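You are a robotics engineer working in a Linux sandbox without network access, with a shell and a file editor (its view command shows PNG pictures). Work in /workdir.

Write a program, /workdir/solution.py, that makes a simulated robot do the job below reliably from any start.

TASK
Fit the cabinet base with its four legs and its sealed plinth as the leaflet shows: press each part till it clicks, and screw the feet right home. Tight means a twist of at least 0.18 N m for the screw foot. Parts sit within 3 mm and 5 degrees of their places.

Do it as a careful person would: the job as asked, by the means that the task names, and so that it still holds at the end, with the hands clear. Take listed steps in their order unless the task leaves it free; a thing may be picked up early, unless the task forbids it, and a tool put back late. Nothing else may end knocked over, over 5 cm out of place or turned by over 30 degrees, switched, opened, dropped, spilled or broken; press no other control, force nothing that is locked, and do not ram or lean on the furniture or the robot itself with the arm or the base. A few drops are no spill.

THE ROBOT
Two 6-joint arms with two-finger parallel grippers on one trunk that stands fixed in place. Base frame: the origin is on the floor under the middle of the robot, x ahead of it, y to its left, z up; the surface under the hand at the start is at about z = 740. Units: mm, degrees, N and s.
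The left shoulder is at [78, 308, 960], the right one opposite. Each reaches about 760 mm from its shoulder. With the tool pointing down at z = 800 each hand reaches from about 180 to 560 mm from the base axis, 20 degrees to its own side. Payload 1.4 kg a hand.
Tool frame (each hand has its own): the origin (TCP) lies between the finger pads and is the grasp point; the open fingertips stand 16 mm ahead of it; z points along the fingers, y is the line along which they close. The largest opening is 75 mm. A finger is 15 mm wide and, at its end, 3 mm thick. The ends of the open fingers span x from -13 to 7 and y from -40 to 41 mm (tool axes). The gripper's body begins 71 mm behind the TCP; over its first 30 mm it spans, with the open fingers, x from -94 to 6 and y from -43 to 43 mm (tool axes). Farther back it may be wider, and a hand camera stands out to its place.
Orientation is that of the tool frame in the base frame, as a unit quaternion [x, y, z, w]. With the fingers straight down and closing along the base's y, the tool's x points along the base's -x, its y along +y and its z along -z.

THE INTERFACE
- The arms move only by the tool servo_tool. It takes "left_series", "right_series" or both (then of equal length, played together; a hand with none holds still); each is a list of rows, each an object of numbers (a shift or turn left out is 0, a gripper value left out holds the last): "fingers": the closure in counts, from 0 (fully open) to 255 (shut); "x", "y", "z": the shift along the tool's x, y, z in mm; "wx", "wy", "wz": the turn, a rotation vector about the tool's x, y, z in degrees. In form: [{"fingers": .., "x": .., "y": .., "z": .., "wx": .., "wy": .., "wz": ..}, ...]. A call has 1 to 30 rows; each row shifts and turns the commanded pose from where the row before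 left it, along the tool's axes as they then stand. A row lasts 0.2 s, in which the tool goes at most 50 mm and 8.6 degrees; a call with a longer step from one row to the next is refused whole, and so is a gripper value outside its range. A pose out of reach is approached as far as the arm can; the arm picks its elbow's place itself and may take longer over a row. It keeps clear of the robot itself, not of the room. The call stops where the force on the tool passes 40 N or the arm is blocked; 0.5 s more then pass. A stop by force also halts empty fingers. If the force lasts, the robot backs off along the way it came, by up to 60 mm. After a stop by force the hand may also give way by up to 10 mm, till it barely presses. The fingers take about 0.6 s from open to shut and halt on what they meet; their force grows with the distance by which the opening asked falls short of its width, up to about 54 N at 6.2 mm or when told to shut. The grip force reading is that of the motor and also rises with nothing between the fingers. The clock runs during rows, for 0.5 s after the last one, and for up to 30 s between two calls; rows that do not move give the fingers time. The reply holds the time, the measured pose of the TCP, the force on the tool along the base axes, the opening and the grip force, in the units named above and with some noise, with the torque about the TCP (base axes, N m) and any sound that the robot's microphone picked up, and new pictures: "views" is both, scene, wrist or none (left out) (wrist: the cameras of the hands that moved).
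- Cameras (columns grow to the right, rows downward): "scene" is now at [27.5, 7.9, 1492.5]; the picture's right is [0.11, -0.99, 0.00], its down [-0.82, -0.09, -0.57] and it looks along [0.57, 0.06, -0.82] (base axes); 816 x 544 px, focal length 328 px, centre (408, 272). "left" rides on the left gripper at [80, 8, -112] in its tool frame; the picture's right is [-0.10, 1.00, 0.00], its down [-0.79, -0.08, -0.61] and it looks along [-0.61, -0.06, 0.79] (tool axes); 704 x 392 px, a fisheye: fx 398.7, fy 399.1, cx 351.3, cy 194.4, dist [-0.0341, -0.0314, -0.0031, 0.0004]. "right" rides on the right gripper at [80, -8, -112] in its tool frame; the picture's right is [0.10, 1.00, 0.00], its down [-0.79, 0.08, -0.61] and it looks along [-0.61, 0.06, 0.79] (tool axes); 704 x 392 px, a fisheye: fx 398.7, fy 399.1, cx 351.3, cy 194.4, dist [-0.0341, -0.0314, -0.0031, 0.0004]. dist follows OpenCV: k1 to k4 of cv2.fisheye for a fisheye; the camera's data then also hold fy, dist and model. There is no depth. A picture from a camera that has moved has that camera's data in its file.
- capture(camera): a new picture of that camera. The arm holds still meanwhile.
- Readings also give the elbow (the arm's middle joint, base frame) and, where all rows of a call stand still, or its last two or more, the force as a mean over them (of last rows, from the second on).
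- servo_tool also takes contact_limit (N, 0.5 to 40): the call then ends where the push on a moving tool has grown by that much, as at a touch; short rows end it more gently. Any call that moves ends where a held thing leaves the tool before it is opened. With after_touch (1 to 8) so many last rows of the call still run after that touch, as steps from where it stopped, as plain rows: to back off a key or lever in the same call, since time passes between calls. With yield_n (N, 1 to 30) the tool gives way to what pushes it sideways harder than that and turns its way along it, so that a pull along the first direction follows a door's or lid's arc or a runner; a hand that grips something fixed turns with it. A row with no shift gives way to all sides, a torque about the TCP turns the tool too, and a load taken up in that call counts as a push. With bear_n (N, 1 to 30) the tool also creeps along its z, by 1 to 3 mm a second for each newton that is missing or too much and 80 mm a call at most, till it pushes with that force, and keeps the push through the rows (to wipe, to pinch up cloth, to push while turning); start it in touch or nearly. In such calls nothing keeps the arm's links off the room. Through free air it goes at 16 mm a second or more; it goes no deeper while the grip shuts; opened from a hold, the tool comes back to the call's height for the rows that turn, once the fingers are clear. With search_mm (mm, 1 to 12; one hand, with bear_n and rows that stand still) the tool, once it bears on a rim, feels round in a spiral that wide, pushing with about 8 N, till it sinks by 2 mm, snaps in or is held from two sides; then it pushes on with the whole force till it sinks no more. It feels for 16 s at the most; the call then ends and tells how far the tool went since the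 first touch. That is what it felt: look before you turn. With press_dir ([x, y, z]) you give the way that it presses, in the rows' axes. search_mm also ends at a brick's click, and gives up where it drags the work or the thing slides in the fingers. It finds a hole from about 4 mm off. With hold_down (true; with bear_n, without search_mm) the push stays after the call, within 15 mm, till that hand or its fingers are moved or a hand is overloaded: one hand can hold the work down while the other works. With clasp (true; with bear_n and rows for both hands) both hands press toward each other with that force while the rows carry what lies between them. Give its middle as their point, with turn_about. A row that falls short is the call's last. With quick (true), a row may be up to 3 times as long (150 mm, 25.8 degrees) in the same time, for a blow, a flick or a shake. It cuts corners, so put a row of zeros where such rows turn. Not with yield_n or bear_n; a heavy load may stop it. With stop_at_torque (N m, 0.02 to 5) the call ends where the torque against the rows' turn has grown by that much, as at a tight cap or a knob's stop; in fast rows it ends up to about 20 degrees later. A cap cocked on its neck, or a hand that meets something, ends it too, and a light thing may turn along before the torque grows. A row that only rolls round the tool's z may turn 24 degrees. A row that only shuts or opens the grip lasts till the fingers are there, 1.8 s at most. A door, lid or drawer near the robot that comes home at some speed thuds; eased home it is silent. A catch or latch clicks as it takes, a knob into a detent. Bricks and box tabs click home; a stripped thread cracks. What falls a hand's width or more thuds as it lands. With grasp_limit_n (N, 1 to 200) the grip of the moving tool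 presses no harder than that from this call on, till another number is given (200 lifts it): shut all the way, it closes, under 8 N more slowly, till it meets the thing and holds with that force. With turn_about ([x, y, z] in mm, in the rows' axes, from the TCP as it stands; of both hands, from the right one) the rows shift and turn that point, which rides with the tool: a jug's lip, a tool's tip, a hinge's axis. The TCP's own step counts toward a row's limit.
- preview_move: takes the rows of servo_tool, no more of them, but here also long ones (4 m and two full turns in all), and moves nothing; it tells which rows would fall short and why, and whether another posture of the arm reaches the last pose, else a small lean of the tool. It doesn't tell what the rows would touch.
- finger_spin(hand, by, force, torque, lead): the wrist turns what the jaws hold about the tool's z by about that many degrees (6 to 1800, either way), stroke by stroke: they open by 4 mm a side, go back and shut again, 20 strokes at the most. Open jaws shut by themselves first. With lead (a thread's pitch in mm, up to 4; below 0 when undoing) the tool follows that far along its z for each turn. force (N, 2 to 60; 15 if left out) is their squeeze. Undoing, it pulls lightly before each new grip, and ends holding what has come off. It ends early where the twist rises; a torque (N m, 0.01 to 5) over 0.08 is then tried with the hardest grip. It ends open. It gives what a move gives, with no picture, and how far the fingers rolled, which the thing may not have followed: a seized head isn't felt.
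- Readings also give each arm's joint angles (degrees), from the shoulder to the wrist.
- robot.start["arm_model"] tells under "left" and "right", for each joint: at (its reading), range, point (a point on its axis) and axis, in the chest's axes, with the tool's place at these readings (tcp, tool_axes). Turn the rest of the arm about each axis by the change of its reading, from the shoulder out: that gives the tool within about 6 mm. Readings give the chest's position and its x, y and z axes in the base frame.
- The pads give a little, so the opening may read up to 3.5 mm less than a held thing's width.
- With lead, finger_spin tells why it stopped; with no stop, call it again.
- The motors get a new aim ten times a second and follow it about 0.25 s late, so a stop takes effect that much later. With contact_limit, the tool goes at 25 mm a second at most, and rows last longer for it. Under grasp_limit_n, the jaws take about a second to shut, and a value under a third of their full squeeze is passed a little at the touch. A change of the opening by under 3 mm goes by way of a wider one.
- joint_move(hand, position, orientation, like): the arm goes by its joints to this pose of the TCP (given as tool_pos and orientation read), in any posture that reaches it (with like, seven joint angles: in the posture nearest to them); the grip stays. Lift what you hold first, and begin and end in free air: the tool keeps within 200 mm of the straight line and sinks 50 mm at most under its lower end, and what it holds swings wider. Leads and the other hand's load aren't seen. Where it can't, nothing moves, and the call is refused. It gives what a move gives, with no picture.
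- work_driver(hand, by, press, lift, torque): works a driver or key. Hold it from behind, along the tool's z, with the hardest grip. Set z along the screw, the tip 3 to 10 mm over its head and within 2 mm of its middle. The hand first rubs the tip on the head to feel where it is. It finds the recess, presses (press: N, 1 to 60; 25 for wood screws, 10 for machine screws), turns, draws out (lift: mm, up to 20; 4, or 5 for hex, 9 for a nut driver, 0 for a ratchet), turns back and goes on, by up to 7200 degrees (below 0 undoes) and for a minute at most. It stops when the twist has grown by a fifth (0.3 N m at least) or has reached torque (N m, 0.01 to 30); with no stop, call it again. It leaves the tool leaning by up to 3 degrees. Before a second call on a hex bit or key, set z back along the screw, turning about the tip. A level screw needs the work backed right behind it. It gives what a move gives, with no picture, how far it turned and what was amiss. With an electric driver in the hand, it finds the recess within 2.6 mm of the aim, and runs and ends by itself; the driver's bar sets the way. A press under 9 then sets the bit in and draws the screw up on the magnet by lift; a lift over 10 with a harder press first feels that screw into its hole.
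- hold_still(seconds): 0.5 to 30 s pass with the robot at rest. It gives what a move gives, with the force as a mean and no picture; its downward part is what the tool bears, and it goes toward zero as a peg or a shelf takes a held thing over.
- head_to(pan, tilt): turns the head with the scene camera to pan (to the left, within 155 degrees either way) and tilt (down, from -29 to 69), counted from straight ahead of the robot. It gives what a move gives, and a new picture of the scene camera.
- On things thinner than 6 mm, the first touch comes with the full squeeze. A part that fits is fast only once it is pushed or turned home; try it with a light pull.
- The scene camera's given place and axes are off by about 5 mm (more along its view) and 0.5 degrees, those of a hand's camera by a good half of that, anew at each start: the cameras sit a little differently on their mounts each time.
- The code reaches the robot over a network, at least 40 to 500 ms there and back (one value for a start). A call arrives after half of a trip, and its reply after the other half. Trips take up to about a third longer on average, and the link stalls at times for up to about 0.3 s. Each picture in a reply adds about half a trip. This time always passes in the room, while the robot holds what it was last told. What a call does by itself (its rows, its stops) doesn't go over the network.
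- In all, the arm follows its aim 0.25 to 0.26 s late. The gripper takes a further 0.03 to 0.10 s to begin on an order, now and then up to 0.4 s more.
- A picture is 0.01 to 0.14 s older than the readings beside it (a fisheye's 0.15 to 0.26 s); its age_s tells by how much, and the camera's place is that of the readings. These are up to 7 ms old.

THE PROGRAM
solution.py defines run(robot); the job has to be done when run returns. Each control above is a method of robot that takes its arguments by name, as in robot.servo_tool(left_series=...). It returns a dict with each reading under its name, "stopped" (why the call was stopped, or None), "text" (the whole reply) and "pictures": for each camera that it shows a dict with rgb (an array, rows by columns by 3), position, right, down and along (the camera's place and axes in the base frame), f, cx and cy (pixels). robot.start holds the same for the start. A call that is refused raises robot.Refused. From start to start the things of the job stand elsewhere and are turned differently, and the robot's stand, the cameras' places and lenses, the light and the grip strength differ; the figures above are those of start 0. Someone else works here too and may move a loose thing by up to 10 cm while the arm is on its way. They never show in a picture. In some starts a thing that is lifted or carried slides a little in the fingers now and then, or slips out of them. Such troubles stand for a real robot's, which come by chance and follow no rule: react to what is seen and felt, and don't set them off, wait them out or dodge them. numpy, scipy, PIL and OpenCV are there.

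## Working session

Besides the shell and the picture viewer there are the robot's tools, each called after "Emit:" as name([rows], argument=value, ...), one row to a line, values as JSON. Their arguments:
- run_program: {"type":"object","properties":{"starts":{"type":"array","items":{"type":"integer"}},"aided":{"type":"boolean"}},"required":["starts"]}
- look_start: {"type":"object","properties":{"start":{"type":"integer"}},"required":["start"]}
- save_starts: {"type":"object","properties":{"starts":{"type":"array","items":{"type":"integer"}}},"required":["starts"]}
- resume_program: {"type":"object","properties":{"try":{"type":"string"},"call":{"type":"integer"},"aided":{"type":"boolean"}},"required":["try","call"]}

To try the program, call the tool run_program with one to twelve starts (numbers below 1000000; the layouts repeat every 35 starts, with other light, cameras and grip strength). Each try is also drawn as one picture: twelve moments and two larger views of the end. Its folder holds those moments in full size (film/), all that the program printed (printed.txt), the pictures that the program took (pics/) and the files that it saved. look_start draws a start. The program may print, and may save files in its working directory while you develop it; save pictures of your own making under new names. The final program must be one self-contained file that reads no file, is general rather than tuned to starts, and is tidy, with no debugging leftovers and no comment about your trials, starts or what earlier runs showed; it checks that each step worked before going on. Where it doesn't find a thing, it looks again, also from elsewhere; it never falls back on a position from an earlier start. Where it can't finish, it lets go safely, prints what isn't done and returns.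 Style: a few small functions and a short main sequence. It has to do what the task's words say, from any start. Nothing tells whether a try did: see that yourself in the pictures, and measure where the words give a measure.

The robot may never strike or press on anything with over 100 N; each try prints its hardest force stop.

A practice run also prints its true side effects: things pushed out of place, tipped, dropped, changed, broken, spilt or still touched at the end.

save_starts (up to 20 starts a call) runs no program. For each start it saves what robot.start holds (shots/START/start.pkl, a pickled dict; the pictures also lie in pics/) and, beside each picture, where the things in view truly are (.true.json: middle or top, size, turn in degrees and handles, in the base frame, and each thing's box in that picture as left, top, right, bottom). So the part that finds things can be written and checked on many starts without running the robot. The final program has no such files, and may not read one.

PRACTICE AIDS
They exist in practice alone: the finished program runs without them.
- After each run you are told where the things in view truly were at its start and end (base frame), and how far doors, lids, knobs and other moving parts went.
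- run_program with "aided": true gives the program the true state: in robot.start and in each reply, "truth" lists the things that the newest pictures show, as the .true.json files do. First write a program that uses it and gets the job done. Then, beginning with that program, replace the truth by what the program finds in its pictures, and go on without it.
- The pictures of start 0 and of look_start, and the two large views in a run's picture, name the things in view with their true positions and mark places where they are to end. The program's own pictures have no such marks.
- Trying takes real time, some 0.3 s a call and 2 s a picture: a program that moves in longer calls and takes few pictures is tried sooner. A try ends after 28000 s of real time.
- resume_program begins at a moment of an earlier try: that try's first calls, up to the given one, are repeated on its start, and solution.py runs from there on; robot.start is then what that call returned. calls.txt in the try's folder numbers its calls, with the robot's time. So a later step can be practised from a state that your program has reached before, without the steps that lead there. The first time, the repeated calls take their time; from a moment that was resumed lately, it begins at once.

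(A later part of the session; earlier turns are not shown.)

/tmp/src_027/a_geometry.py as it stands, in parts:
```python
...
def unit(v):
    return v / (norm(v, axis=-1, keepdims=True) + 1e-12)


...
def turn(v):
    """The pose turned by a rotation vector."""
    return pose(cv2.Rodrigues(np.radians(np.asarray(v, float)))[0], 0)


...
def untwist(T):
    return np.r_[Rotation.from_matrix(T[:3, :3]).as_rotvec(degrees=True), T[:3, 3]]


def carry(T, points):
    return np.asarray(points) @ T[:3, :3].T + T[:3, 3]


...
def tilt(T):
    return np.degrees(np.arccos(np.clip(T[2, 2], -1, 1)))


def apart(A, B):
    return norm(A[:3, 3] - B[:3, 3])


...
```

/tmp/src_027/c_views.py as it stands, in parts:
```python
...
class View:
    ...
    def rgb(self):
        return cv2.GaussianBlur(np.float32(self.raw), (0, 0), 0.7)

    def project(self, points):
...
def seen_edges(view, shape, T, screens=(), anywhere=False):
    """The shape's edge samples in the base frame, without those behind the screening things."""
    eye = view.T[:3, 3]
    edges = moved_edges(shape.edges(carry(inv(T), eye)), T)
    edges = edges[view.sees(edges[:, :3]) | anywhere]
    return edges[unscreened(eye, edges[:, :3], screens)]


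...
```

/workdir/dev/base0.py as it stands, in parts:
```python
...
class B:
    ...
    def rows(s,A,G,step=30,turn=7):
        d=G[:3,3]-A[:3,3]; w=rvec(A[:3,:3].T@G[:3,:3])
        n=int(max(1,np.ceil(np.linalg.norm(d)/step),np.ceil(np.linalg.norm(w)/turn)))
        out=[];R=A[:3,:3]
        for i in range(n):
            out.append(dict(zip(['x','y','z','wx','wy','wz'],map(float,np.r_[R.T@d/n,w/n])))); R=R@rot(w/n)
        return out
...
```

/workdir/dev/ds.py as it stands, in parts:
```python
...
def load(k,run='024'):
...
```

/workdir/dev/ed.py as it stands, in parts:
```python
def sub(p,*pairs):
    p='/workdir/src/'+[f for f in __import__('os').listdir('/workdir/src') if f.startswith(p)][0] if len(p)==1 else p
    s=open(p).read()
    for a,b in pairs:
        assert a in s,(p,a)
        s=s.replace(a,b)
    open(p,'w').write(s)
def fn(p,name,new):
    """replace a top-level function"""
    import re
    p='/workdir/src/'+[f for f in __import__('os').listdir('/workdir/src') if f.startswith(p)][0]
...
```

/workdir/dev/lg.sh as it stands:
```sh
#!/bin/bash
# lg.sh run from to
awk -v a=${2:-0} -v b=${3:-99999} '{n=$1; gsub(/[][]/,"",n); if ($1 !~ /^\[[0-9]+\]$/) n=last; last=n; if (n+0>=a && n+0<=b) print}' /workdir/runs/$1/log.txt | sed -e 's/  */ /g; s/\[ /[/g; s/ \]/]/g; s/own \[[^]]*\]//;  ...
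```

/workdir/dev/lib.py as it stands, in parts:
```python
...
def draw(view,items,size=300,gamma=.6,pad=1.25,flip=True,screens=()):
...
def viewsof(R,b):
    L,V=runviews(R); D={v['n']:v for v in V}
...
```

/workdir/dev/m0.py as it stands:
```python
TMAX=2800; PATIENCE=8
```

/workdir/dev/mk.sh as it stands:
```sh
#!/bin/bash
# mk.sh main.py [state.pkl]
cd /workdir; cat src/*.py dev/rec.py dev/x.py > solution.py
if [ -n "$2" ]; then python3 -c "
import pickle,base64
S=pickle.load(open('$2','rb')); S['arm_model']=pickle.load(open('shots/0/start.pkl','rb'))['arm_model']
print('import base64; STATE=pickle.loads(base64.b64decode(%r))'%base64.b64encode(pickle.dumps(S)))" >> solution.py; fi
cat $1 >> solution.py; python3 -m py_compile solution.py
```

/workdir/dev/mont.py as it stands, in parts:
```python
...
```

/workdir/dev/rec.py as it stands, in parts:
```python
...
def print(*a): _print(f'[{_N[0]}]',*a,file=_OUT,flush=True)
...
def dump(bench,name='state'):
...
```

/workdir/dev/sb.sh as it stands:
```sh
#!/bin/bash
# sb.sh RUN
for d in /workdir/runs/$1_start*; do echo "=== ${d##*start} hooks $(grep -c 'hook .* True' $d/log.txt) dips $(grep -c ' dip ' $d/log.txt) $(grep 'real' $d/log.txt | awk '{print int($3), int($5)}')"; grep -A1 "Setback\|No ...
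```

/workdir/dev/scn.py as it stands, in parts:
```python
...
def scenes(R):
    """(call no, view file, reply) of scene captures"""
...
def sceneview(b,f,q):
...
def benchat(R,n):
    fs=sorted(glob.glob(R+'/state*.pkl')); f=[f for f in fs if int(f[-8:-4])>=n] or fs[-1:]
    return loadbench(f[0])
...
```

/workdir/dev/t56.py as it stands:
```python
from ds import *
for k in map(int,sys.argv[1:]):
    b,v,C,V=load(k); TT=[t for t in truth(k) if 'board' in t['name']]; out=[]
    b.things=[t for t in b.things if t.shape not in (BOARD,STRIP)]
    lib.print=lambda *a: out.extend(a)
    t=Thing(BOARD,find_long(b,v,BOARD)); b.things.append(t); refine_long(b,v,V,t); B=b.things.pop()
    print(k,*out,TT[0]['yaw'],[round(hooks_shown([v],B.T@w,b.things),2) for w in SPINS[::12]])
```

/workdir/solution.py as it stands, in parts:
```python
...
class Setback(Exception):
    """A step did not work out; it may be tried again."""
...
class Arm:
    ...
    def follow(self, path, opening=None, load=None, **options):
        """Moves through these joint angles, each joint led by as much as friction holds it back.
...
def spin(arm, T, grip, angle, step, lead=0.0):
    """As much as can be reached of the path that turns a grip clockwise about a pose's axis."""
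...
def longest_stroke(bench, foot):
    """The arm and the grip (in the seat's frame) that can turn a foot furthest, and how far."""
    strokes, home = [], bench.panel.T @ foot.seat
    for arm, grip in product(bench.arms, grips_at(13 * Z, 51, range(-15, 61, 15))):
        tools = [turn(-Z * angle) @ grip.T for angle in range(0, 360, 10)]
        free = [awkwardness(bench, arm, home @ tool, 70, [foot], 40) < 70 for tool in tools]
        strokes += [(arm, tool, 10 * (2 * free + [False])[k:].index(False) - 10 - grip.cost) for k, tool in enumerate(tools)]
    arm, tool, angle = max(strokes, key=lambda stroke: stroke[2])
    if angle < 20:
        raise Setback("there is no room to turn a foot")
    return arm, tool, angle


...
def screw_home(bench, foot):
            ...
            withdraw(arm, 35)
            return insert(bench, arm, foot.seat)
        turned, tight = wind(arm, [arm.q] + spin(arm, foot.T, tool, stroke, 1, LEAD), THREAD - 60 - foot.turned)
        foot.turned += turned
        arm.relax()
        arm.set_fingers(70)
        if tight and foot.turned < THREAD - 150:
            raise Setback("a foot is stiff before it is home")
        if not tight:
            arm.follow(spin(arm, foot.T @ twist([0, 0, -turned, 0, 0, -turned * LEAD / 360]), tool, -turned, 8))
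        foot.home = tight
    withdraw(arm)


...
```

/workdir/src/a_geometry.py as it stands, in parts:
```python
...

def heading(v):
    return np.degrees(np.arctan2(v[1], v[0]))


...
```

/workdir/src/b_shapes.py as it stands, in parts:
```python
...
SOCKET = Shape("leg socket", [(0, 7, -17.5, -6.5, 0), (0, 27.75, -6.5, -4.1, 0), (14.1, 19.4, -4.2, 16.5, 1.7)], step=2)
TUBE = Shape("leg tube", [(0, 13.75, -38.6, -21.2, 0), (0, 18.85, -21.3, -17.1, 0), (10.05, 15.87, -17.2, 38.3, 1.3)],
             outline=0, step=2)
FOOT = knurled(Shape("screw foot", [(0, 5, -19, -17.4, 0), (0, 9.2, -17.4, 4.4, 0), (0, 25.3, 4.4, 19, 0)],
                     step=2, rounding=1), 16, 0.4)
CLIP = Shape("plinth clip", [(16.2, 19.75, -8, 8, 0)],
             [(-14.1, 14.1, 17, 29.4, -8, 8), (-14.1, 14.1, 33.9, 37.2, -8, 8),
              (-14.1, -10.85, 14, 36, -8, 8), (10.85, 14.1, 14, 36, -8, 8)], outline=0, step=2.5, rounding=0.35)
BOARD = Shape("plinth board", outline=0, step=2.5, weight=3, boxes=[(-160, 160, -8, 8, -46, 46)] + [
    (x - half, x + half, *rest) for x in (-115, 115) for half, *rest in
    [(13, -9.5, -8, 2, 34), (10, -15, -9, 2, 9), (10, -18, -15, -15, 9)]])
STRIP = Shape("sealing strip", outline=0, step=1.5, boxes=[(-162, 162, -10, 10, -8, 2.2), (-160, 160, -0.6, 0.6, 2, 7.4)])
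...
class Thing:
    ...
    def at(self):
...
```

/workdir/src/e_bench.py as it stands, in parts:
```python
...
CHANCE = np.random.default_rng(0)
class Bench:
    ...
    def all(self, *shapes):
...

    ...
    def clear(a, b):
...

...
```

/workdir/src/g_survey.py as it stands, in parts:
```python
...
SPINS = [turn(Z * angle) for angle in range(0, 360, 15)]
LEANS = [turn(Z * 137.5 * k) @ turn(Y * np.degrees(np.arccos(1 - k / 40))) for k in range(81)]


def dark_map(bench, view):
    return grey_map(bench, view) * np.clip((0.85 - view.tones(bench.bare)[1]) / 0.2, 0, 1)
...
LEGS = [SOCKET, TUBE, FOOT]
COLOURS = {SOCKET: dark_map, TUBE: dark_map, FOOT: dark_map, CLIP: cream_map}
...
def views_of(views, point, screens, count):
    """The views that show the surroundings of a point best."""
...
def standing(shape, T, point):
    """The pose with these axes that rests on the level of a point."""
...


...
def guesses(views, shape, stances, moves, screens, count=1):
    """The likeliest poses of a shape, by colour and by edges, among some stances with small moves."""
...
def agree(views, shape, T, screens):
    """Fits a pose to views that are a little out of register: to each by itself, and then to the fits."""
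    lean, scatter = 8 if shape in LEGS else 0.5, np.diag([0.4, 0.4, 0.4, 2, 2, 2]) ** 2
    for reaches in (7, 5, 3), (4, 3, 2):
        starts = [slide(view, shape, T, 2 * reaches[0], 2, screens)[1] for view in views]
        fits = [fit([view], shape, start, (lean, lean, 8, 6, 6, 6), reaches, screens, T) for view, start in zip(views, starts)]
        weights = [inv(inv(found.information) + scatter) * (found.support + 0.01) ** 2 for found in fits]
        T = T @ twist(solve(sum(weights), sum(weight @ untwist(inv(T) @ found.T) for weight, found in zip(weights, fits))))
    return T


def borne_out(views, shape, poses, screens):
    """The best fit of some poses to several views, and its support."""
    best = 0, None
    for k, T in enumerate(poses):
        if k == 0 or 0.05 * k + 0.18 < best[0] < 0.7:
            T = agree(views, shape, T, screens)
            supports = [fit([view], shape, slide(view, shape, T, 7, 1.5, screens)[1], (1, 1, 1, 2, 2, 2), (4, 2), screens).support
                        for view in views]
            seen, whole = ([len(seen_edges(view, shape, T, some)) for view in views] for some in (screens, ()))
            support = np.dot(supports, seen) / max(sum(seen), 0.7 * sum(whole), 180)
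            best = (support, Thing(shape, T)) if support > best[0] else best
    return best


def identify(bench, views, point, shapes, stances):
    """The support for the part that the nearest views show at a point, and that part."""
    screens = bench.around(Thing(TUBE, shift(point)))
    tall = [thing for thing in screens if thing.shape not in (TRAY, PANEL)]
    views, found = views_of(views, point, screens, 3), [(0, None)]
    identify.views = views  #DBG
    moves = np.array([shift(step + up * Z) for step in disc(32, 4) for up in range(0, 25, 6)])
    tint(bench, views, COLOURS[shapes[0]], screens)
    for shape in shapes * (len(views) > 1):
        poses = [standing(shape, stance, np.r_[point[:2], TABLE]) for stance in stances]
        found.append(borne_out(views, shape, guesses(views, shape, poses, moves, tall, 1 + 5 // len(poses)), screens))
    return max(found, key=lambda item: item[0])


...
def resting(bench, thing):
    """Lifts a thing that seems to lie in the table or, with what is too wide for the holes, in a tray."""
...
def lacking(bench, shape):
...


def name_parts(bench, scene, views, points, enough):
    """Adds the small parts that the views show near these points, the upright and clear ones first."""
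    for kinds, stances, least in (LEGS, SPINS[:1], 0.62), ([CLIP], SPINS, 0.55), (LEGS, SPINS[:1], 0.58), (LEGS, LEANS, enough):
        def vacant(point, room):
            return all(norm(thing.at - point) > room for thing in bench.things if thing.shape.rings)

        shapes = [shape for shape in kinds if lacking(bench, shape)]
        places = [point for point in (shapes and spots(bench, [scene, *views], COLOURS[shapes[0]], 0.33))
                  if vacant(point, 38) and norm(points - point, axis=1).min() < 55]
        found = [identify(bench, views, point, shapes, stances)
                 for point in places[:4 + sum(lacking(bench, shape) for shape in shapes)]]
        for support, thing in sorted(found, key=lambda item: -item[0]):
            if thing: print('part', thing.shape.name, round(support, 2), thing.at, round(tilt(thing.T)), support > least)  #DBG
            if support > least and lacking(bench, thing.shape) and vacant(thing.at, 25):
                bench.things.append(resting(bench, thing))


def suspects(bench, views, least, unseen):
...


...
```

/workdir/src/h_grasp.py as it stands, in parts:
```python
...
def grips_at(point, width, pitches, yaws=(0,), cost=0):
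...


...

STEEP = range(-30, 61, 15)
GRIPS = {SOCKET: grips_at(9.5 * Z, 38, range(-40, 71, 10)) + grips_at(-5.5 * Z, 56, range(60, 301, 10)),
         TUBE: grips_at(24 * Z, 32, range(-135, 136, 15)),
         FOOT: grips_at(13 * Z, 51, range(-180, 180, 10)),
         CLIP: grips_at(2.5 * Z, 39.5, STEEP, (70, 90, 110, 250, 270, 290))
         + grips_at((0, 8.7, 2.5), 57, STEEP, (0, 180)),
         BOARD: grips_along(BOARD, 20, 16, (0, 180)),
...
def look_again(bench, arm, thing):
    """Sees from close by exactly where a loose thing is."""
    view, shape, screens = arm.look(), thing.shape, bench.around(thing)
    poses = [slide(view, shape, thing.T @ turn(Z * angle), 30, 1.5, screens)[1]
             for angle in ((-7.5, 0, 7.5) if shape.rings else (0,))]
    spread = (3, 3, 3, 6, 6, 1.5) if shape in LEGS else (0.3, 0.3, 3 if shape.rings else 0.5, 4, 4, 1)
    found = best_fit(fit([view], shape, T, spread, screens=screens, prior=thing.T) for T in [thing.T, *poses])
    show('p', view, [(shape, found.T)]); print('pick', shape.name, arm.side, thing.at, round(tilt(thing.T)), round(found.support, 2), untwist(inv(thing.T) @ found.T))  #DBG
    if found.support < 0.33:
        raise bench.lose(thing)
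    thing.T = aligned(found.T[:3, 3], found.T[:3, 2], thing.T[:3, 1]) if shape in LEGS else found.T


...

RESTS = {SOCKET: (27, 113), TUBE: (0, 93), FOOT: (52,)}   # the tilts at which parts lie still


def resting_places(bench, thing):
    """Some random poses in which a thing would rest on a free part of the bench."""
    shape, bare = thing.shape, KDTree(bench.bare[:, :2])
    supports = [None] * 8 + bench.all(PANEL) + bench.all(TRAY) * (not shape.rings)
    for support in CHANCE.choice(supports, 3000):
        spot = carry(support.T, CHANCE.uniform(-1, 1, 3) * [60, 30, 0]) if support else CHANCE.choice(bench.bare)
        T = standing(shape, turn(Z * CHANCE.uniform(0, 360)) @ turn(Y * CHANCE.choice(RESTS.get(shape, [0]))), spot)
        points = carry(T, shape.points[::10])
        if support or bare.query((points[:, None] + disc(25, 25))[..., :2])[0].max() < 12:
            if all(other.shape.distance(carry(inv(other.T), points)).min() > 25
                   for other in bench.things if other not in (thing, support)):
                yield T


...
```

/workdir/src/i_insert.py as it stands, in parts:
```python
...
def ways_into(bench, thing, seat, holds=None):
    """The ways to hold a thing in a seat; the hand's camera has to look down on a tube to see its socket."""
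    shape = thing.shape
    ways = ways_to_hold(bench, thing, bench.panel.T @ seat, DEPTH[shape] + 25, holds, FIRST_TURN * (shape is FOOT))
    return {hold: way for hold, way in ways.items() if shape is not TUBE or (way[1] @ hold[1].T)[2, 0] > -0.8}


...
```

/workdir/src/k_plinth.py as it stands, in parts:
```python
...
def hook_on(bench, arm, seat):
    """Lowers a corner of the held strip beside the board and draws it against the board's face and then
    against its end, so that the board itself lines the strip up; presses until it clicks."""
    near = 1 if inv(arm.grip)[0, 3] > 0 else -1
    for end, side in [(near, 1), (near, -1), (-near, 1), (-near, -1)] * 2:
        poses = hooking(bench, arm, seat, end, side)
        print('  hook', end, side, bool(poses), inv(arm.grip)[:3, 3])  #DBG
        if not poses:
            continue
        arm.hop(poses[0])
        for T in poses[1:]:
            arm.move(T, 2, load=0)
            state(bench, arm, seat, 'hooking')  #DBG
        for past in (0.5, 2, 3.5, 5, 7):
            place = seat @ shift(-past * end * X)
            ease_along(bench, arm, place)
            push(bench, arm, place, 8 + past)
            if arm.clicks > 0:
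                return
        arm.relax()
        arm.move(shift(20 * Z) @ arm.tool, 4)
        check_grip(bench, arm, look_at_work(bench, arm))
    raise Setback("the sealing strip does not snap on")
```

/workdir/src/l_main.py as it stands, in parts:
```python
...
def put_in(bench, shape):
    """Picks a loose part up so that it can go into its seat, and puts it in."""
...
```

```bash
cd /workdir/dev; python - <<'EOF'
from ed import *
sub('k',('[(near, 1), (near, -1), (-near, 1), (-near, -1)] * 2','[(near, 1), (-near, 1), (near, 1), (near, -1), (-near, -1)] * 2'))
EOF
./sb.sh 029 | awk '/=== 51/,/=== 53/' | grep -v "TMAX\|\^\^\|KeyErr"| head -24; W=150 ./lg.sh 029_start51 178 260 | grep -v "^\[[0-9]*\] *\(panel\|poised\|dip\|bear\|push\)" | head -50
```

```text
=== 51 hooks 0 dips 9 4453 562
[708] Setback: no plinth clip is to be seen  @put_in, choose]
[917] Setback: no plinth clip is to be seen  @put_in, choose]
[1111] Setback: no plinth clip is to be seen  @put_in, choose]
=== 52 hooks 0 dips 13 2589 191
[571] Setback: the left arm was stopped in row 8 (left hand): the held thing left the tool; the commanded pose is now the measured one  @put_in, insert, hover, travel, fo
[597] Setback: the screw foot is not where it was  @put_in, pick_up, take_hold]
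[623] Setback: the screw foot is not where it was  @put_in, pick_up, look_again]
[640] Setback: the screw foot is not where it was  @put_in, pick_up, look_again]
[662] Setback: the screw foot is not where it was  @put_in, pick_up, take_hold]
[695] Setback: the screw foot is not where it was  @put_in, pick_up, take_hold]
[719] Setback: the screw foot is not where it was  @put_in, pick_up, look_again]
[741] Setback: the screw foot is not where it was  @put_in, pick_up, take_hold]
[747] Not done: screw foot, plinth board, sealing strip
=== 53 hooks 1 dips 15 3045 170
[179] >> ['heard: snap'] None
[184] == t 388.3 cpu 88 home 3
[184] choose leg socket [[21]] [9] [12] (0,)
[184] plan leg socket right [115. 45.] pitch 0 [-0. 0. 18.5] 38
[187] pick leg socket right [266. -366.4 772.9] 1 0.65 [1.2 -1.9 0. 1.6 -0.4 -0.7]
[191] grip 36.9 [-0.4 -0.2 0. -0.2 0.3 0.2]
[193] inhand 0.6 [-0.5 0.2 -0. -0. -0.1 -0.3] 36.9
[195] inhand 0.71 [-0.2 0.1 0. 0.3 -0.1 -0.4] 36.9
[199] inhand 0.69 [-0. 0.1 0. -0.1 -0. 0.1] 36.9
[201] inhand 0.7 [-0. 0.1 0. -0. -0. -0.] 36.9
[205] >> ['heard: snap'] None
[211] gone plinth clip [433.9 198.6 773.]
[221] looked left 2 43 4 [0. 0.6]
[227] looked right 1 4 2 [0.6]
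[228] part plinth clip 0.5 [801.7 381.3 760.9] 0 False
[228] part plinth clip 0.43 [704.6 -639.3 756.] 0 False
[228] part plinth clip 0.3 [555.5 151.2 756.3] 0 False
[239] looked left 6 207 5 [0. 0.6 0.9 0. 0. 0.]
[255] looked right 6 205 7 [0.6 0. 0. 0. 0. 0.]
[256] part plinth clip 0.5 [801.1 382.5 762.] 0 False
[256] part plinth clip 0.47 [804.4 404.7 761.5] 0 False
[256] part plinth clip 0.46 [714.2 -641.8 748.6] 1 False
[256] part plinth clip 0.36 [522.3 -204.6 751.7] 0 False
[256] part plinth clip 0.29 [559.3 153.3 748.2] 0 False
```

```bash
cd /workdir/dev; cat > t73.py <<'EOF'
from scn import *
def setup(R,a,z):
    R='/workdir/runs/'+R; b=benchat(R,a); get,D=viewsof(R,b); V=[get(n) for n in D if a<=n<=z]
    n,f,r,q=[s for s in scenes(R) if s[0]<=a][-1]; sc=sceneview(b,f,q); return b,sc,V,D
def crop(v,p,r=45,size=220):
    c=v.project(np.array([p]))[0]; k=size/2/(r*v.focal[0]/norm(v.T[:3,3]-p)); M=np.array([[k,0,size/2-k*c[0]],[0,k,size/2-k*c[1]]])
    return np.clip(cv2.warpAffine(np.float32((v.rgb[...,::-1]/255)**.7*255),M,(size,size),flags=cv2.INTER_CUBIC),0,255).astype(np.uint8)
if __name__=='__main__':
    ims=[]
    for R,a,z,name,near in ('029_start51',212,256,'plinth clip',(557,152,760)),('029_start52',575,596,'screw foot',None):
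        b,sc,V,D=setup(R,a,z)
        tr=[t for n in D if a<=n<=z for t in D[n]['truth'] if t['name']==name and t['tilt']>30]; print(tr[0]); p=np.array(tr[0]['centre'],float)
        vs=views_of(V,p,b.things,4); print([v.n for v in vs]); ims+=[crop(v,p) for v in [sc]+(vs*4)[:4]]
    cv2.imwrite('/tmp/m.png',np.vstack([np.hstack(ims[:5]),np.hstack(ims[5:])]))
EOF
python t73.py
```

```text
{'name': 'plinth clip', 'centre': [565.0, 148.0, 758.0], 'size': [40.0, 57.0, 16.0], 'yaw': 175.0, 'tilt': 90, 'foot_top_z': [734.0, 783.0]}
[219, 215, 239, 231]
{'name': 'screw foot', 'centre': [354.0, 470.0, 759.0], 'size': [52.0, 52.0, 38.0], 'yaw': -14.0, 'tilt': 180, 'foot_top_z': [740.0, 778.0]}
[]Traceback (most recent call last):
  File "/workdir/dev/t73.py", line 14, in <module>
    cv2.imwrite('/tmp/m.png',np.vstack([np.hstack(ims[:5]),np.hstack(ims[5:])]))
                             ~~~~~~~~~^^^^^^^^^^^^^^^^^^^^^^^^^^^^^^^^^^^^^^^^^
    return _nx.concatenate(arrs, 0, dtype=dtype, casting=casting)
           ~~~~~~~~~~~~~~~^^^^^^^^^^^^^^^^^^^^^^^^^^^^^^^^^^^^^^^
ValueError: all the input array dimensions except for the concatenation axis must match exactly, but along dimension 1, the array at index 0 has size 1100 and the array at index 1 has size 220
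```

View /tmp/m.png

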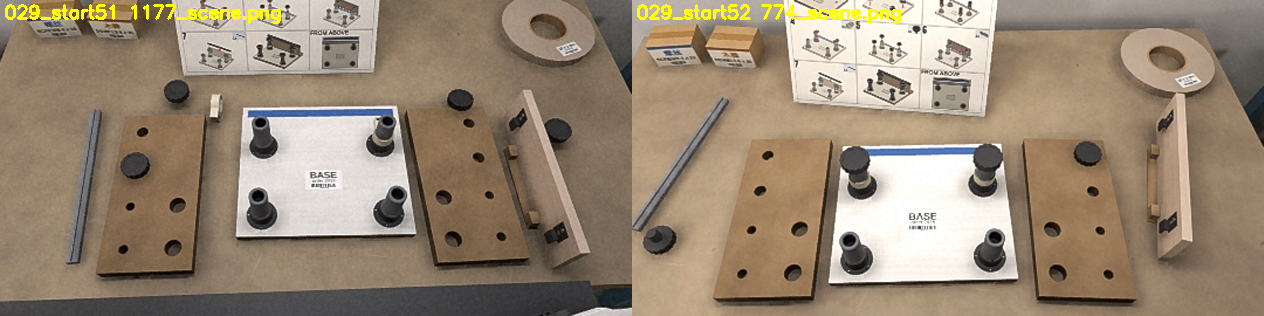

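```bash
cd /workdir/dev; W=150 ./lg.sh 029_start52 571 600 | cut -c1-130| head -20; sed -i "s/('029_start52',575,596/('029_start52',590,640/" t73.py; python t73.py
```

```text
[571] >> ['stopped in row 8 (left hand): the held thing left the tool; the commanded pose is now the measured one'] stopped in row
[571] Setback: the left arm was stopped in row 8 (left hand): the held thing left the tool; the commanded pose is now the measured
[571] 8 ['run', 'work', 'fit_next', 'put_in', 'insert', 'hover', 'travel', 'follow']
[580] looked left 1 62 0 [1.4]
[589] looked left 7 367 4 [0. 0. 0. 0. 0. 0. 0.]
[590] part screw foot 0.84 [353.7 472.2 736.1] 1 True
[591] == t 1315.2 cpu 141 home 12
[591] choose screw foot [[37, 30], [22, 29]] [9, 10] [19, 20] (1, 0)
[591] plan screw foot left [-115. -100.] pitch 0 [-0. 0. 22.] 51
[593] pick screw foot left [353.7 472.2 758.6] 1 0.34 [0.4 -1. -3.6 -8.3 4.1 -1.2]
[597] grip 17.8 [0.1 -0. -0.2 0.1 -0.7 0.4]
[597] Setback: the screw foot is not where it was
[597] 6 ['run', 'work', 'fit_next', 'put_in', 'pick_up', 'take_hold']
{'name': 'plinth clip', 'centre': [565.0, 148.0, 758.0], 'size': [40.0, 57.0, 16.0], 'yaw': 175.0, 'tilt': 90, 'foot_top_z': [734.0, 783.0]}
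[219, 215, 239, 231]
{'name': 'screw foot', 'centre': [354.0, 470.0, 759.0], 'size': [52.0, 52.0, 38.0], 'yaw': -14.0, 'tilt': 180, 'foot_top_z': [740.0, 778.0]}
[]Traceback (most recent call last):
  File "/workdir/dev/t73.py", line 14, in <module>
    cv2.imwrite('/tmp/m.png',np.vstack([np.hstack(ims[:5]),np.hstack(ims[5:])]))
                             ~~~~~~~~~^^^^^^^^^^^^^^^^^^^^^^^^^^^^^^^^^^^^^^^^^
    return _nx.concatenate(arrs, 0, dtype=dtype, casting=casting)
           ~~~~~~~~~~~~~~~^^^^^^^^^^^^^^^^^^^^^^^^^^^^^^^^^^^^^^^
ValueError: all the input array dimensions except for the concatenation axis must match exactly, but along dimension 1, the array at index 0 has size 1100 and the array at index 1 has size 220
```

```bash
cd /workdir/dev; sed -i "s/('029_start52',590,640/('029_start52',579,590/; s/sc=sceneview(b,f,q); return/sc=sceneview(b,f,q); b.things=[t for t in b.things if not(t.shape is FOOT and t.at[1]>450)]; return/" t73.py; python t73.py
```

```text
{'name': 'plinth clip', 'centre': [565.0, 148.0, 758.0], 'size': [40.0, 57.0, 16.0], 'yaw': 175.0, 'tilt': 90, 'foot_top_z': [734.0, 783.0]}
[219, 215, 239, 231]
{'name': 'screw foot', 'centre': [354.0, 470.0, 759.0], 'size': [52.0, 52.0, 38.0], 'yaw': -14.0, 'tilt': 180, 'foot_top_z': [740.0, 778.0]}
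[585, 589, 583, 587]
```

View /tmp/m.png

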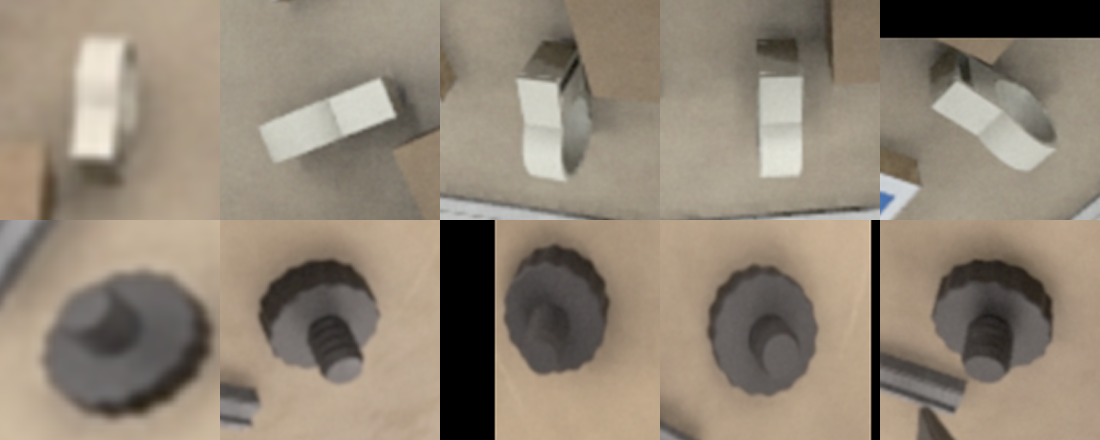

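```bash
cd /workdir/dev; cat > e3.py <<'EOF'
from ed import *
sub('g',('''for k in range(81)]
''','''for k in range(81)]
TIPPED = [spin @ turn(Y * slope) @ turn(Z * roll) for spin in SPINS   # a clip on its edge or against something
          for slope, roll in ((90, -8.4), (90, -90), (35, 0), (30, 90), (30, -90))]
'''),('lean, scatter = 8 if shape in LEGS else 0.5,','lean, scatter = 8 if shape in LEGS or tilt(T) > 15 else 0.5,'),
('''        found.append(borne_out(views, shape, guesses(views, shape, poses, moves, tall, 1 + 5 // len(poses)), screens))
''','''        support, thing = borne_out(views, shape, guesses(views, shape, poses, moves, tall, 1 + 5 // len(poses)), screens)
        if thing:
            found.append((support - max(apart(resting(bench, thing).T, thing.T) - 10, 0) / 25, thing))
'''),
('''    for kinds, stances, least in (LEGS, SPINS[:1], 0.62), ([CLIP], SPINS, 0.55), (LEGS, SPINS[:1], 0.58), (LEGS, LEANS, enough):
''','''    for kinds, stances, least in ((LEGS, SPINS[:1], 0.62), ([CLIP], SPINS, 0.55), (LEGS, SPINS[:1], 0.58),
                                  (LEGS, LEANS, enough), ([CLIP], TIPPED, 0.6)):
'''))
sub('h',('''    spread = (3, 3, 3, 6, 6, 1.5) if shape in LEGS else (0.3, 0.3, 3 if shape.rings else 0.5, 4, 4, 1)
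''','''    spread = (3, 3, 3, 6, 6, 1.5) if shape in LEGS else (0.3, 0.3, 3 if shape.rings else 0.5, 4, 4, 1)
    spread = (3, 3, 3, 3, 3, 4) if shape is CLIP and 15 < tilt(thing.T) < 165 else spread
'''))
EOF
python e3.py; cat > t74.py <<'EOF'
from t73 import *
import time
for R,a,z in ('029_start51',212,256),('029_start52',579,590):
    b,sc,V,D=setup(R,a,z); print([(s.name,lacking(b,s)) for s in COLOURS if lacking(b,s)])
    pts=np.array(suspects(b,[sc],0.36,0.3)); t=time.time(); name_parts(b,sc,V,pts,0.49); print(time.time()-t,untwist(b.things[-1].T))
    pickle.dump(b.things[-1].T,open(f'/tmp/T{R[-2:]}.pkl','wb'))
EOF
python t74.py; grep -h "part plinth clip.*True" ../runs/02[6-9]*/log.txt | awk '{print $5}' | sort -n | head -12 | tr '\n' ' '
```

```text
[('plinth clip', 1)]
part plinth clip 0.5 [801.06 382.55 761.98] 0 False
part plinth clip 0.47 [804.41 404.71 761.48] 0 False
part plinth clip 0.46 [ 714.18 -641.83  748.61] 1 False
part plinth clip 0.31 [ 547.54 -185.19  750.17] 0 False
part plinth clip 0.29 [559.35 153.34 748.17] 0 False
part plinth clip 0.8 [793.45 422.8  778.91] 33 True
part plinth clip 0.76 [578.22 148.81 757.9 ] 89 True
part plinth clip 0.75 [ 550.95 -193.    756.77] 42 True
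part plinth clip 0.74 [ 701.22 -627.74  762.78] 35 True
part plinth clip 0.71 [783.41 367.53 781.77] 33 True
36.44528675079346 [-24.34  27.84 -91.44 793.45 422.8  778.91]
[('screw foot', 1)]
part screw foot 0.33 [353.67 472.25 736.04] 1 False
part screw foot 0.33 [353.67 472.25 736.04] 1 False
part screw foot 0.68 [353.66 472.47 759.71] 178 True
6.2809882164001465 [102.75 146.74  -2.39 353.66 472.47 759.71]
0.7 0.7 0.71 0.72 0.72 0.72 0.73 0.73 0.73 0.73 0.73 0.73 
```

```bash
cd /workdir/dev; cat > t75.py <<'EOF'
from t73 import *
b,sc,V,D=setup('029_start51',212,256); rows=[]
for p in (565,148),(793,422),(551,-193),(701,-627):
    s,t=identify(b,V,np.array([*p,768.]),[CLIP],TIPPED); vs=identify.views; print(s,t.at,[v.n for v in vs])
    rows.append(np.vstack([draw(v,[(CLIP,t.T)],230,pad=1.6) for v in vs[-2:]]))
cv2.imwrite('/tmp/m.png',np.hstack(rows))
EOF
python t75.py; sed -n '/^def fit(/,/^def best_fit/p' ../src/c_views.py
```

```text
0.521516911027554 [549.3  152.82 761.96] [215, 239, 231]
0.7895079596151735 [793.87 422.69 778.63] [217, 235, 221]
0.7209949011655958 [ 551.19 -193.    756.34] [215, 243, 245]
0.7108223789759465 [ 703.9  -627.08  760.84] [255, 249, 227]
def fit(views, shape, T, spread, reaches=(8, 5, 3, 2), screens=(), prior=None):
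    """Fits a shape's pose to the pictures' edges.  The spread tells how far the pose may stray
    from the prior one (else from T): turns about, and shifts along, the outer axes."""
    prior = T if prior is None else prior
    axes = np.kron(np.eye(2), prior[:3, :3].T) * spread
    stiffness = inv(axes @ axes.T + np.diag([0, 0, 50 * bool(shape.rings), 0, 0, 0]))
    for reach in reaches:
        sets = [(view, seen_edges(view, shape, T, screens)) for view in views]
        sets = [edge_equations(view, edges, T, reach) for view, edges in sets if len(edges) > 11]
        if not sets:
            return Fit(T, 0.0, 0, stiffness)
        miss, slope, distinct = map(np.concatenate, zip(*sets))
        strayed, step = untwist(inv(prior) @ T), np.zeros(6)
        for scale in np.array([0.8, 0.5, 0.35, 0.3, 0.3]) * reach:
            weight = distinct / (1 + ((miss + slope @ step) / scale / 1.5) ** 2) ** 2 / (2 * scale) ** 2
            information = slope.T @ (slope * weight[:, None]) + stiffness
            step = -solve(information, slope.T @ (weight * miss) + stiffness @ strayed)
        T = T @ twist(step)
    return Fit(T, float(np.mean(distinct * np.exp(-((miss + slope @ step) / 1.3) ** 2))), len(miss), information)


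def best_fit(fits):
```

View /tmp/m.png

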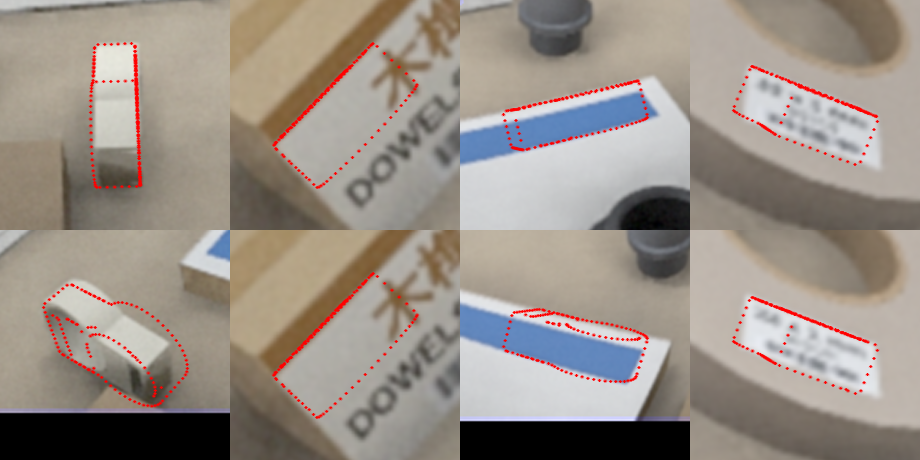

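```bash
cd /workdir/dev; cat > e4.py <<'EOF'
from ed import *
sub('g',('''            seen, whole = ([len(seen_edges(view, shape, T, some)) for view in views] for some in (screens, ()))
''','''            seen, whole = ([len(seen_edges(view, shape, T, some)) * telling(view, shape, T) for view in views]
                           for some in (screens, ()))
'''),('''def borne_out(''','''def telling(view, shape, T):
    """How much a view counts: a clip that is seen edge on would fit any straight edge."""
    return min(abs(unit(view.T[:3, 3] - T[:3, 3]) @ T[:3, 2]) / 0.5, 1) ** 2 if shape is CLIP else 1


def borne_out('''),('([CLIP], SPINS, 0.55)','([CLIP], SPINS, 0.6)'),('([CLIP], TIPPED, 0.6)','([CLIP], TIPPED, enough + 0.17)'))
EOF
python e4.py; sed -i "s/('029_start51',212,256),('029_start52',579,590)/('029_start51',212,256),('029_start51',212,330),('029_start51',715,770)/" t74.py; sed -i 's/sc=sceneview(b,f,q); b.things/sc=sceneview(b,f,q); b.things=[t for t in b.things if not(t.shape is CLIP and t.seat is None and t.at[1]>0)]; b.things/' t73.py; python t74.py | grep -v " [01] False"
```

```text
[('plinth clip', 1)]
part plinth clip 0.56 [578.02 148.89 758.05] 89 False
part plinth clip 0.04 [ 550.95 -193.    756.77] 42 False
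part plinth clip 0.03 [ 689.07 -630.31  771.67] 35 False
part plinth clip 0.01 [793.45 422.8  778.91] 33 False
part plinth clip 0.0 [783.41 367.53 781.77] 33 False
33.72357940673828 [  -0.34   -0.13   -0.01  264.42 -280.84  786.6 ]
[('plinth clip', 1)]
part plinth clip 0.68 [577.05 150.04 758.49] 89 True
part plinth clip 0.45 [793.88 382.53 769.29] 88 False
part plinth clip 0.04 [ 549.72 -191.28  757.68] 44 False
part plinth clip 0.03 [ 689.07 -630.31  771.67] 35 False
part plinth clip 0.01 [781.85 425.21 786.53] 33 False
34.829758405685425 [-70.27  63.53  59.07 577.05 150.04 759.92]
[('plinth clip', 1)]
part plinth clip 0.73 [578.03 150.44 757.7 ] 89 True
part plinth clip 0.18 [ 541.29 -194.99  759.25] 81 False
part plinth clip 0.17 [555.36 -86.69 752.78] 43 False
part plinth clip 0.15 [549.76 -58.41 757.96] 42 False
part plinth clip 0.04 [ 681.47 -629.05  776.16] 34 False
32.40218710899353 [-70.92  63.13  58.78 578.03 150.44 760.23]
```

```bash
cd /workdir/dev; python - <<'EOF'
from ed import *
sub('g',('enough + 0.17','enough + 0.1'))
EOF
cat > t76.py <<'EOF'
from scn import *
import lib,time
log=[]
def pu(b,a,t,g): log.append(f'{a.side[0]}{round(180-tilt(t.T@g.T))}w{g.width:.0f}'); a.held=t; a.grip=inv(g.T); a.width=g.width; a.source=t.T
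def sd(b,a,T): log.append(f'>{round(180-tilt(T@inv(a.grip)))} T{round(tilt(T))}'); a.held.T=T; a.held=None
lib.pick_up=pu; lib.set_down=sd; lib.insert=lambda b,a,s:(log.append('IN'),setattr(a,'held',None)); lib.print=lambda *a: a[0]=='fetch' and log.append('fetch'); lib.drag_nearer=lambda *a: log.append('drag')
cases={'ce':(CLIP,turn(Y*90)@turn(Z*-8.4),8),'cb':(CLIP,turn(Y*90)@turn(Z*-90),8),'cf':(CLIP,turn(Y*180),8),'f180':(FOOT,turn(Y*180),10),'f90':(FOOT,turn(Y*90),10),'f52':(FOOT,turn(Y*52),10),'t180':(TUBE,turn(Y*180),4),'t93':(TUBE,turn(Y*93),4),'s180':(SOCKET,turn(Y*180),0),'s113':(SOCKET,turn(Y*113),0)}
R='/workdir/runs/'+sys.argv[1]; rng=np.random.default_rng(int(sys.argv[2]))
for c in sys.argv[3:]:
    shape,S,home=cases[c]
    for rep in range(3):
        b=next(b for b in map(loadbench,sorted(glob.glob(R+'/state*.pkl'))) if sum(t.home for t in b.things)==home)
        ts=b.all(shape); b.things=[t for t in b.things if t not in ts[1:]]; t=ts[0]
        for P in resting_places(b,t):
            if P[2,3]<775 and 230<P[0,3]<560 and abs(P[1,3])<480 and rng.random()<.5: break
        t.T=standing(shape,turn(Z*rng.uniform(0,360))@S,np.r_[P[:2,3],carry(P,shape.points)[:,2].min()]); at=t.at.round(); log.clear(); t0=time.time()
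        try: put_in(b,shape)
        except Setback as e: log.append(str(e))
        print(c,at,' '.join(log),round(time.time()-t0))
EOF
(timeout 560 python t76.py 029_start37 0 ce cb cf f180 f90 > /tmp/a.txt 2>&1 &  timeout 560 python t76.py 029_start37 0 t180 t93 s180 s113 f52 > /tmp/b.txt 2>&1; wait); cat /tmp/a.txt /tmp/b.txt
```

```text
t180 [420. 460. 778.] l45w32 >42 T93 l36w32 IN 23
t180 [450. 470. 778.] l45w32 >42 T93 l33w32 IN 10
t180 [460. 470. 778.] l45w32 >42 T93 r33w32 IN 11
t93 [390. 460. 758.] l33w32 IN 2
t93 [410. 460. 758.] l3w32 >3 T93 l33w32 IN 9
t93 [500. 470. 758.] l33w32 IN 2
s180 [450. 460. 756.] l40w56 >27 T113 r43w38 >44 T27 l27w38 IN 31
s180 [460. 470. 756.] l40w56 >27 T113 r43w38 >48 T27 l27w38 IN 34
s180 [390. 470. 756.] l40w56 >27 T113 l43w38 >44 T27 l17w38 IN 30
s113 [500. 470. 764.] l53w56 >33 T27 r27w38 IN 17
s113 [420. 450. 764.] l3w56 >14 T113 r43w38 >48 T27 r27w38 IN 33
s113 [360. 460. 764.] l13w56 >19 T113 r43w38 >48 T27 r27w38 IN 35
f52 [550. 470. 758.] l42w51 IN 6
f52 [ 550. -430.  758.] r15w51 IN 6
f52 [400. 460. 758.] l32w51 IN 6
```

```bash
cd /workdir/dev; sed -i 's/round(time.time()-t0))/round(time.time()-t0),flush=True)/' t76.py; (timeout 300 python t76.py 029_start37 0 ce cb cf > /tmp/a.txt 2>&1 &  timeout 300 python t76.py 029_start37 0 f90 f180 > /tmp/b.txt 2>&1; wait); cat /tmp/a.txt /tmp/b.txt; grep -h "tilt.: [4-9][0-9]" -o ../runs/02[4-9]*/log.txt | head -1; python - <<'EOF'
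import pickle,glob,collections
C=collections.Counter()
for f in glob.glob('/workdir/runs/02[4-9]*/log.pkl'):
    L,V=pickle.load(open(f,'rb')); S=collections.Counter()
    for n,k,r in L:
        if n=='capture' and k['camera']=='scene':
            for t in r.get('truth') or []:
                if t['name'] in('screw foot','leg tube','leg socket','plinth clip') and t['tilt']>10: S[t['name'],t['tilt']//3*3,t['centre'][2]]+=1
    for s in S: C[s]+=1
print(sorted((k[0][-4:],k[1],int(k[2]),v) for k,v in C.items()))
EOF
```

```text
ce [347.  12. 778.] drag the plinth clip is not where it was 4
ce [363. -45. 778.] fetch l49w57 >41 T0 l0w57 IN 3
ce [355. -12. 778.] drag the plinth clip is not where it was 3
cb [540. 450. 777.] fetch l33w40 >33 T90 fetch l34w40 >34 T90 fetch l31w40 >31 T90 fetch l32w40 >32 T90 fetch l29w40 >29 T90 fetch l33w40 >33 T90 no grip was found for a plinth clip 112
cb [402. -66. 796.] fetch r33w40 >33 T90 fetch r35w40 >35 T90 fetch r34w40 >34 T90 fetch r37w40 >37 T90 fetch r33w40 >33 T90 fetch r32w40 >32 T90 no grip was found for a plinth clip 133
f90 [480. 450. 766.] l15w51 >40 T52 l42w51 IN 14
f90 [550. 460. 766.] l25w51 IN 6
f90 [520. 460. 766.] l25w51 IN 6
f180 [ 550. -390.  759.] fetch r15w51 >15 T180 fetch r11w51 >11 T180 fetch r19w51 >19 T180 fetch r18w51 >18 T180 fetch r23w51 >23 T180 fetch r16w51 >16 T180 no grip was found for a screw foot 92
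f180 [410. 470. 759.] fetch l15w51 >15 T180 fetch l4w51 >4 T180 fetch l18w51 >18 T180 fetch l27w51 >27 T180 fetch l29w51 >29 T180 fetch l15w51 >15 T180 no grip was found for a screw foot 115
[('cket', 9, 758, 5), ('cket', 9, 770, 3), ('cket', 12, 758, 2), ('cket', 15, 758, 2), ('cket', 15, 765, 2), ('cket', 24, 758, 2), ('cket', 27, 758, 23), ('cket', 27, 776, 2), ('cket', 30, 760, 11), ('cket', 54, 766, 2), ('cket', 90, 768, 2), ('cket', 111, 782, 1), ('cket', 114, 764, 4), ('cket', 114, 783, 1), ('cket', 180, 757, 6), ('clip', 90, 758, 1), ('foot', 18, 857, 1), ('foot', 21, 747, 1), ('foot', 51, 758, 12), ('foot', 51, 776, 4), ('foot', 96, 786, 1), ('foot', 180, 759, 1), ('tube', 18, 814, 1), ('tube', 63, 768, 2), ('tube', 63, 769, 4), ('tube', 87, 781, 1), ('tube', 93, 758, 6), ('tube', 96, 792, 1)]
```

```bash
cd /workdir/dev; cat > e5.py <<'EOF'
from ed import *
sub('a',('''def heading(''','''def tipped(slope, roll=0):
    return turn(Y * slope) @ turn(Z * roll)


def heading('''))
sub('g',('''TIPPED = [spin @ turn(Y * slope) @ turn(Z * roll) for spin in SPINS   # a clip on its edge or against something
          for slope, roll in ((90, -8.4), (90, -90), (35, 0), (30, 90), (30, -90))]
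''','''ON_EDGE = [tipped(90, -8.4), tipped(90, -90)]   # the two ways in which a clip can stand
TIPPED = [spin @ stance for spin in SPINS for stance in ON_EDGE + [tipped(32, roll) for roll in (-90, 0, 90)]]
'''),('turn(Y * np.degrees(np.arccos(1 - k / 40)))','tipped(np.degrees(np.arccos(1 - k / 40)))'))
sub('h',('''RESTS = {SOCKET: (27, 113), TUBE: (0, 93), FOOT: (52,)}   # the tilts at which parts lie still
''','''RESTS = {SOCKET: [tipped(27), tipped(113)], TUBE: [tipped(0), tipped(93)], FOOT: [tipped(52), tipped(90)],
         CLIP: [tipped(0), *ON_EDGE], BOARD: [tipped(0)], STRIP: [tipped(0)]}   # the stances in which parts lie still
'''),('turn(Y * CHANCE.choice(RESTS.get(shape, [0])))','CHANCE.choice(RESTS[shape])'),
('STEEP = range(-30, 61, 15)','STEEP = range(-30, 106, 15)'),
('FOOT: grips_at(13 * Z, 51, range(-180, 180, 10)),','FOOT: grips_at(13 * Z, 51, range(-120, 121, 10)) + grips_at(7.5 * Z, 51, range(125, 236, 5)),'))
sub('i',('''the hand's camera has to look down on a tube to see its socket."""''','''the hand's camera has to look down on a tube or a clip."""'''),
('''    return {hold: way for hold, way in ways.items() if shape is not TUBE or (way[1] @ hold[1].T)[2, 0] > -0.8}''',
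'''    lowest = {TUBE: -0.8, CLIP: -0.9}.get(shape, -1)
    return {hold: way for hold, way in ways.items() if (way[1] @ hold[1].T)[2, 0] > lowest}'''))
EOF
python e5.py; (timeout 400 python t76.py 029_start37 0 ce cb cf ce > /tmp/a.txt 2>&1 &  timeout 400 python t76.py 029_start37 0 f180 f180 > /tmp/b.txt 2>&1; wait); cat /tmp/a.txt /tmp/b.txt
```

```text
ce [ 400. -470.  760.] drag the plinth clip is not where it was 3
ce [394.  -0. 778.] fetch l15w57 >15 T90 fetch l15w57 >15 T90 fetch l17w57 >17 T90 fetch l21w57 >21 T90 fetch l20w57 >20 T90 fetch l21w57 >21 T90 no grip was found for a plinth clip 69
ce [345.  20. 778.] fetch l9w57 >9 T90 fetch l9w57 >9 T90 fetch l19w57 >19 T90 fetch l16w57 >16 T90 fetch l9w57 >9 T90 fetch l14w57 >14 T90 no grip was found for a plinth clip 66
cb [376.  -3. 796.] l25w40 >25 T90 l45w40 >45 T0 l15w40 IN 8
cb [357. -60. 796.] r20w40 >20 T90 l45w40 >45 T0 l30w40 IN 6
cb [362. -55. 796.] l20w40 >20 T90 l45w40 >45 T0 l0w40 IN 4
cf [352. -19. 767.] r0w40 IN 0
cf [395. -16. 767.] r15w40 IN 0
cf [354. -64. 767.] r0w40 IN 0
ce [360. 470. 760.] fetch l20w57 >20 T90 fetch l21w57 >21 T90 fetch l21w57 >21 T90 fetch l14w57 >14 T90 fetch l19w57 >19 T90 fetch l9w57 >9 T90 no grip was found for a plinth clip 62
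ce [352. -81. 778.] fetch r22w57 >22 T90 fetch r21w57 >21 T90 fetch r19w57 >19 T90 fetch r9w57 >9 T90 fetch r19w57 >19 T90 fetch r22w57 >22 T90 no grip was found for a plinth clip 51
ce [372. -58. 778.] fetch r15w57 >15 T90 fetch l19w57 >19 T90 fetch l16w57 >16 T90 fetch l18w57 >18 T90 fetch l19w57 >19 T90 fetch l21w57 >21 T90 no grip was found for a plinth clip 69
f180 [390. 470. 759.] l40w51 >50 T90 l25w51 IN 29
f180 [540. 450. 759.] l40w51 >50 T90 l30w51 >38 T52 r16w51 IN 51
f180 [ 550. -470.  759.] r40w51 >52 T90 l30w51 IN 38
f180 [430. 450. 759.] l40w51 >50 T90 l33w51 IN 23
f180 [410. 450. 759.] l40w51 >50 T90 l25w51 IN 21
```

```bash
cd /workdir/dev; python - <<'EOF'
from ed import *
sub('h',('grips_at((0, 8.7, 2.5), 57, STEEP, (0, 180))','grips_at((0, 8.7, 2.5), 57, range(-40, 101, 10), (0, 180))'),
('STEEP = range(-30, 106, 15)\n',''),('39.5, STEEP,','39.5, range(-30, 106, 15),'))
EOF
(timeout 300 python t76.py 029_start37 0 ce ce > /tmp/a.txt 2>&1 &  timeout 300 python t76.py 029_start51 1 ce ce > /tmp/b.txt 2>&1; wait); cat /tmp/a.txt /tmp/b.txt | cut -c1-150
```

```text
ce [ 400. -470.  760.] drag the plinth clip is not where it was 4
ce [394.  -0. 778.] l13w57 >13 T90 l51w57 IN 3
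ce [460. 470. 760.] l51w57 >40 T0 l0w57 IN 2
ce [376. -35. 778.] r8w57 >8 T90 l13w57 >13 T90 l51w57 IN 8
ce [351.  -8. 778.] r8w57 >8 T90 l51w57 IN 4
ce [393. -50. 778.] l51w57 IN 0
ce [422. -52. 778.] r51w57 IN 0
ce [444. -36. 778.] r8w57 >8 T90 l51w57 IN 3
ce [397. -51. 778.] l51w57 IN 0
ce [424. -20. 779.] r31w57 >31 T90 l51w57 IN 3
ce [ 442. -112.  778.] r8w57 >8 T90 l51w57 IN 3
ce [413. -62. 778.] l51w57 IN 0
```

```bash
cd /workdir/dev; python - <<'EOF'
from ed import *
sub('j',('''        if not tight:
            arm.follow(spin(''','''        if not tight and turned < 5:
            raise Setback("a foot cannot be turned this way")
        if not tight:
            arm.follow(spin('''),('key=lambda stroke: stroke[2])','key=lambda stroke: stroke[2] + CHANCE.uniform(0, 12))'))
EOF
ls /tmp/things*.pkl | head -3; (timeout 400 python dry.py 24 8 > /tmp/a.txt 2>&1 & timeout 400 python t56.py 3 22 > /tmp/b.txt 2>&1; wait); tail -22 /tmp/a.txt | cut -c1-150; tail -6 /tmp/b.txt | cut -c1-200; cd ..; dev/mk.sh dev/m0.py; python -m pyflakes solution.py 2>/dev/null | head
```

```text
/tmp/things10.pkl
/tmp/things12.pkl
/tmp/things19.pkl
Setback: the left arm was x
9 ['run', 'work', 'fit_next', 'put_in', 'insert', 'enter', 'poise', 'hop', 'follow']
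drawn 36.06200116680634 40.0 [ -0.    -0.   -93.9  346.42 -37.68 758.  ] [0 0 0] [0. 0. 0.]
57.94117647058824 [ 0.01  0.03  0.03  0.2  -0.16 -8.92] [0. 0. 0. 0. 0. 0.] [-0.28  0.7   0.55 -0.42 -0.4  -0.42]
Setback: the right arm was x
9 ['run', 'work', 'fit_next', 'put_in', 'pick_up', 'take', 'take_hold', 'move', 'follow']
stroke right 252.5 165.00000000000003
stroke right 230.0 179.99999809090409
stroke left 230.0 180.0
stroke left 242.5 165.00000000000003
Setback: the left arm was x
5 ['run', 'work', 'fit_next', 'screw_home', 'follow']
stroke left 242.5 165.00000000000003
watch 72 [-24.79   4.36   3.68  55.74 -24.11   1.19] 1000000 [-231.59 -197.69  222.71]
watch 92 [ 15.61   3.54  16.37  48.31   4.95 -15.14] 477405 [ 228.16 -145.57  146.36]
The legs and the plinth are fitted.
535 calls 1293.4 s
3 hooks [np.float64(-0.31), np.float64(3.38)] long plinth board 0.65 [   0.56   -0.34 -178.41  382.38 -461.38  792.46] -178.0 [np.float64(1.49), np.float64(0.0)]
22 hooks [np.float64(0.0), np.float64(1.69)] long plinth board 0.7 [  -0.26    0.32  169.07  423.44 -506.32  789.88] 168.0 [np.float64(1.26), np.float64(0.0)]
```

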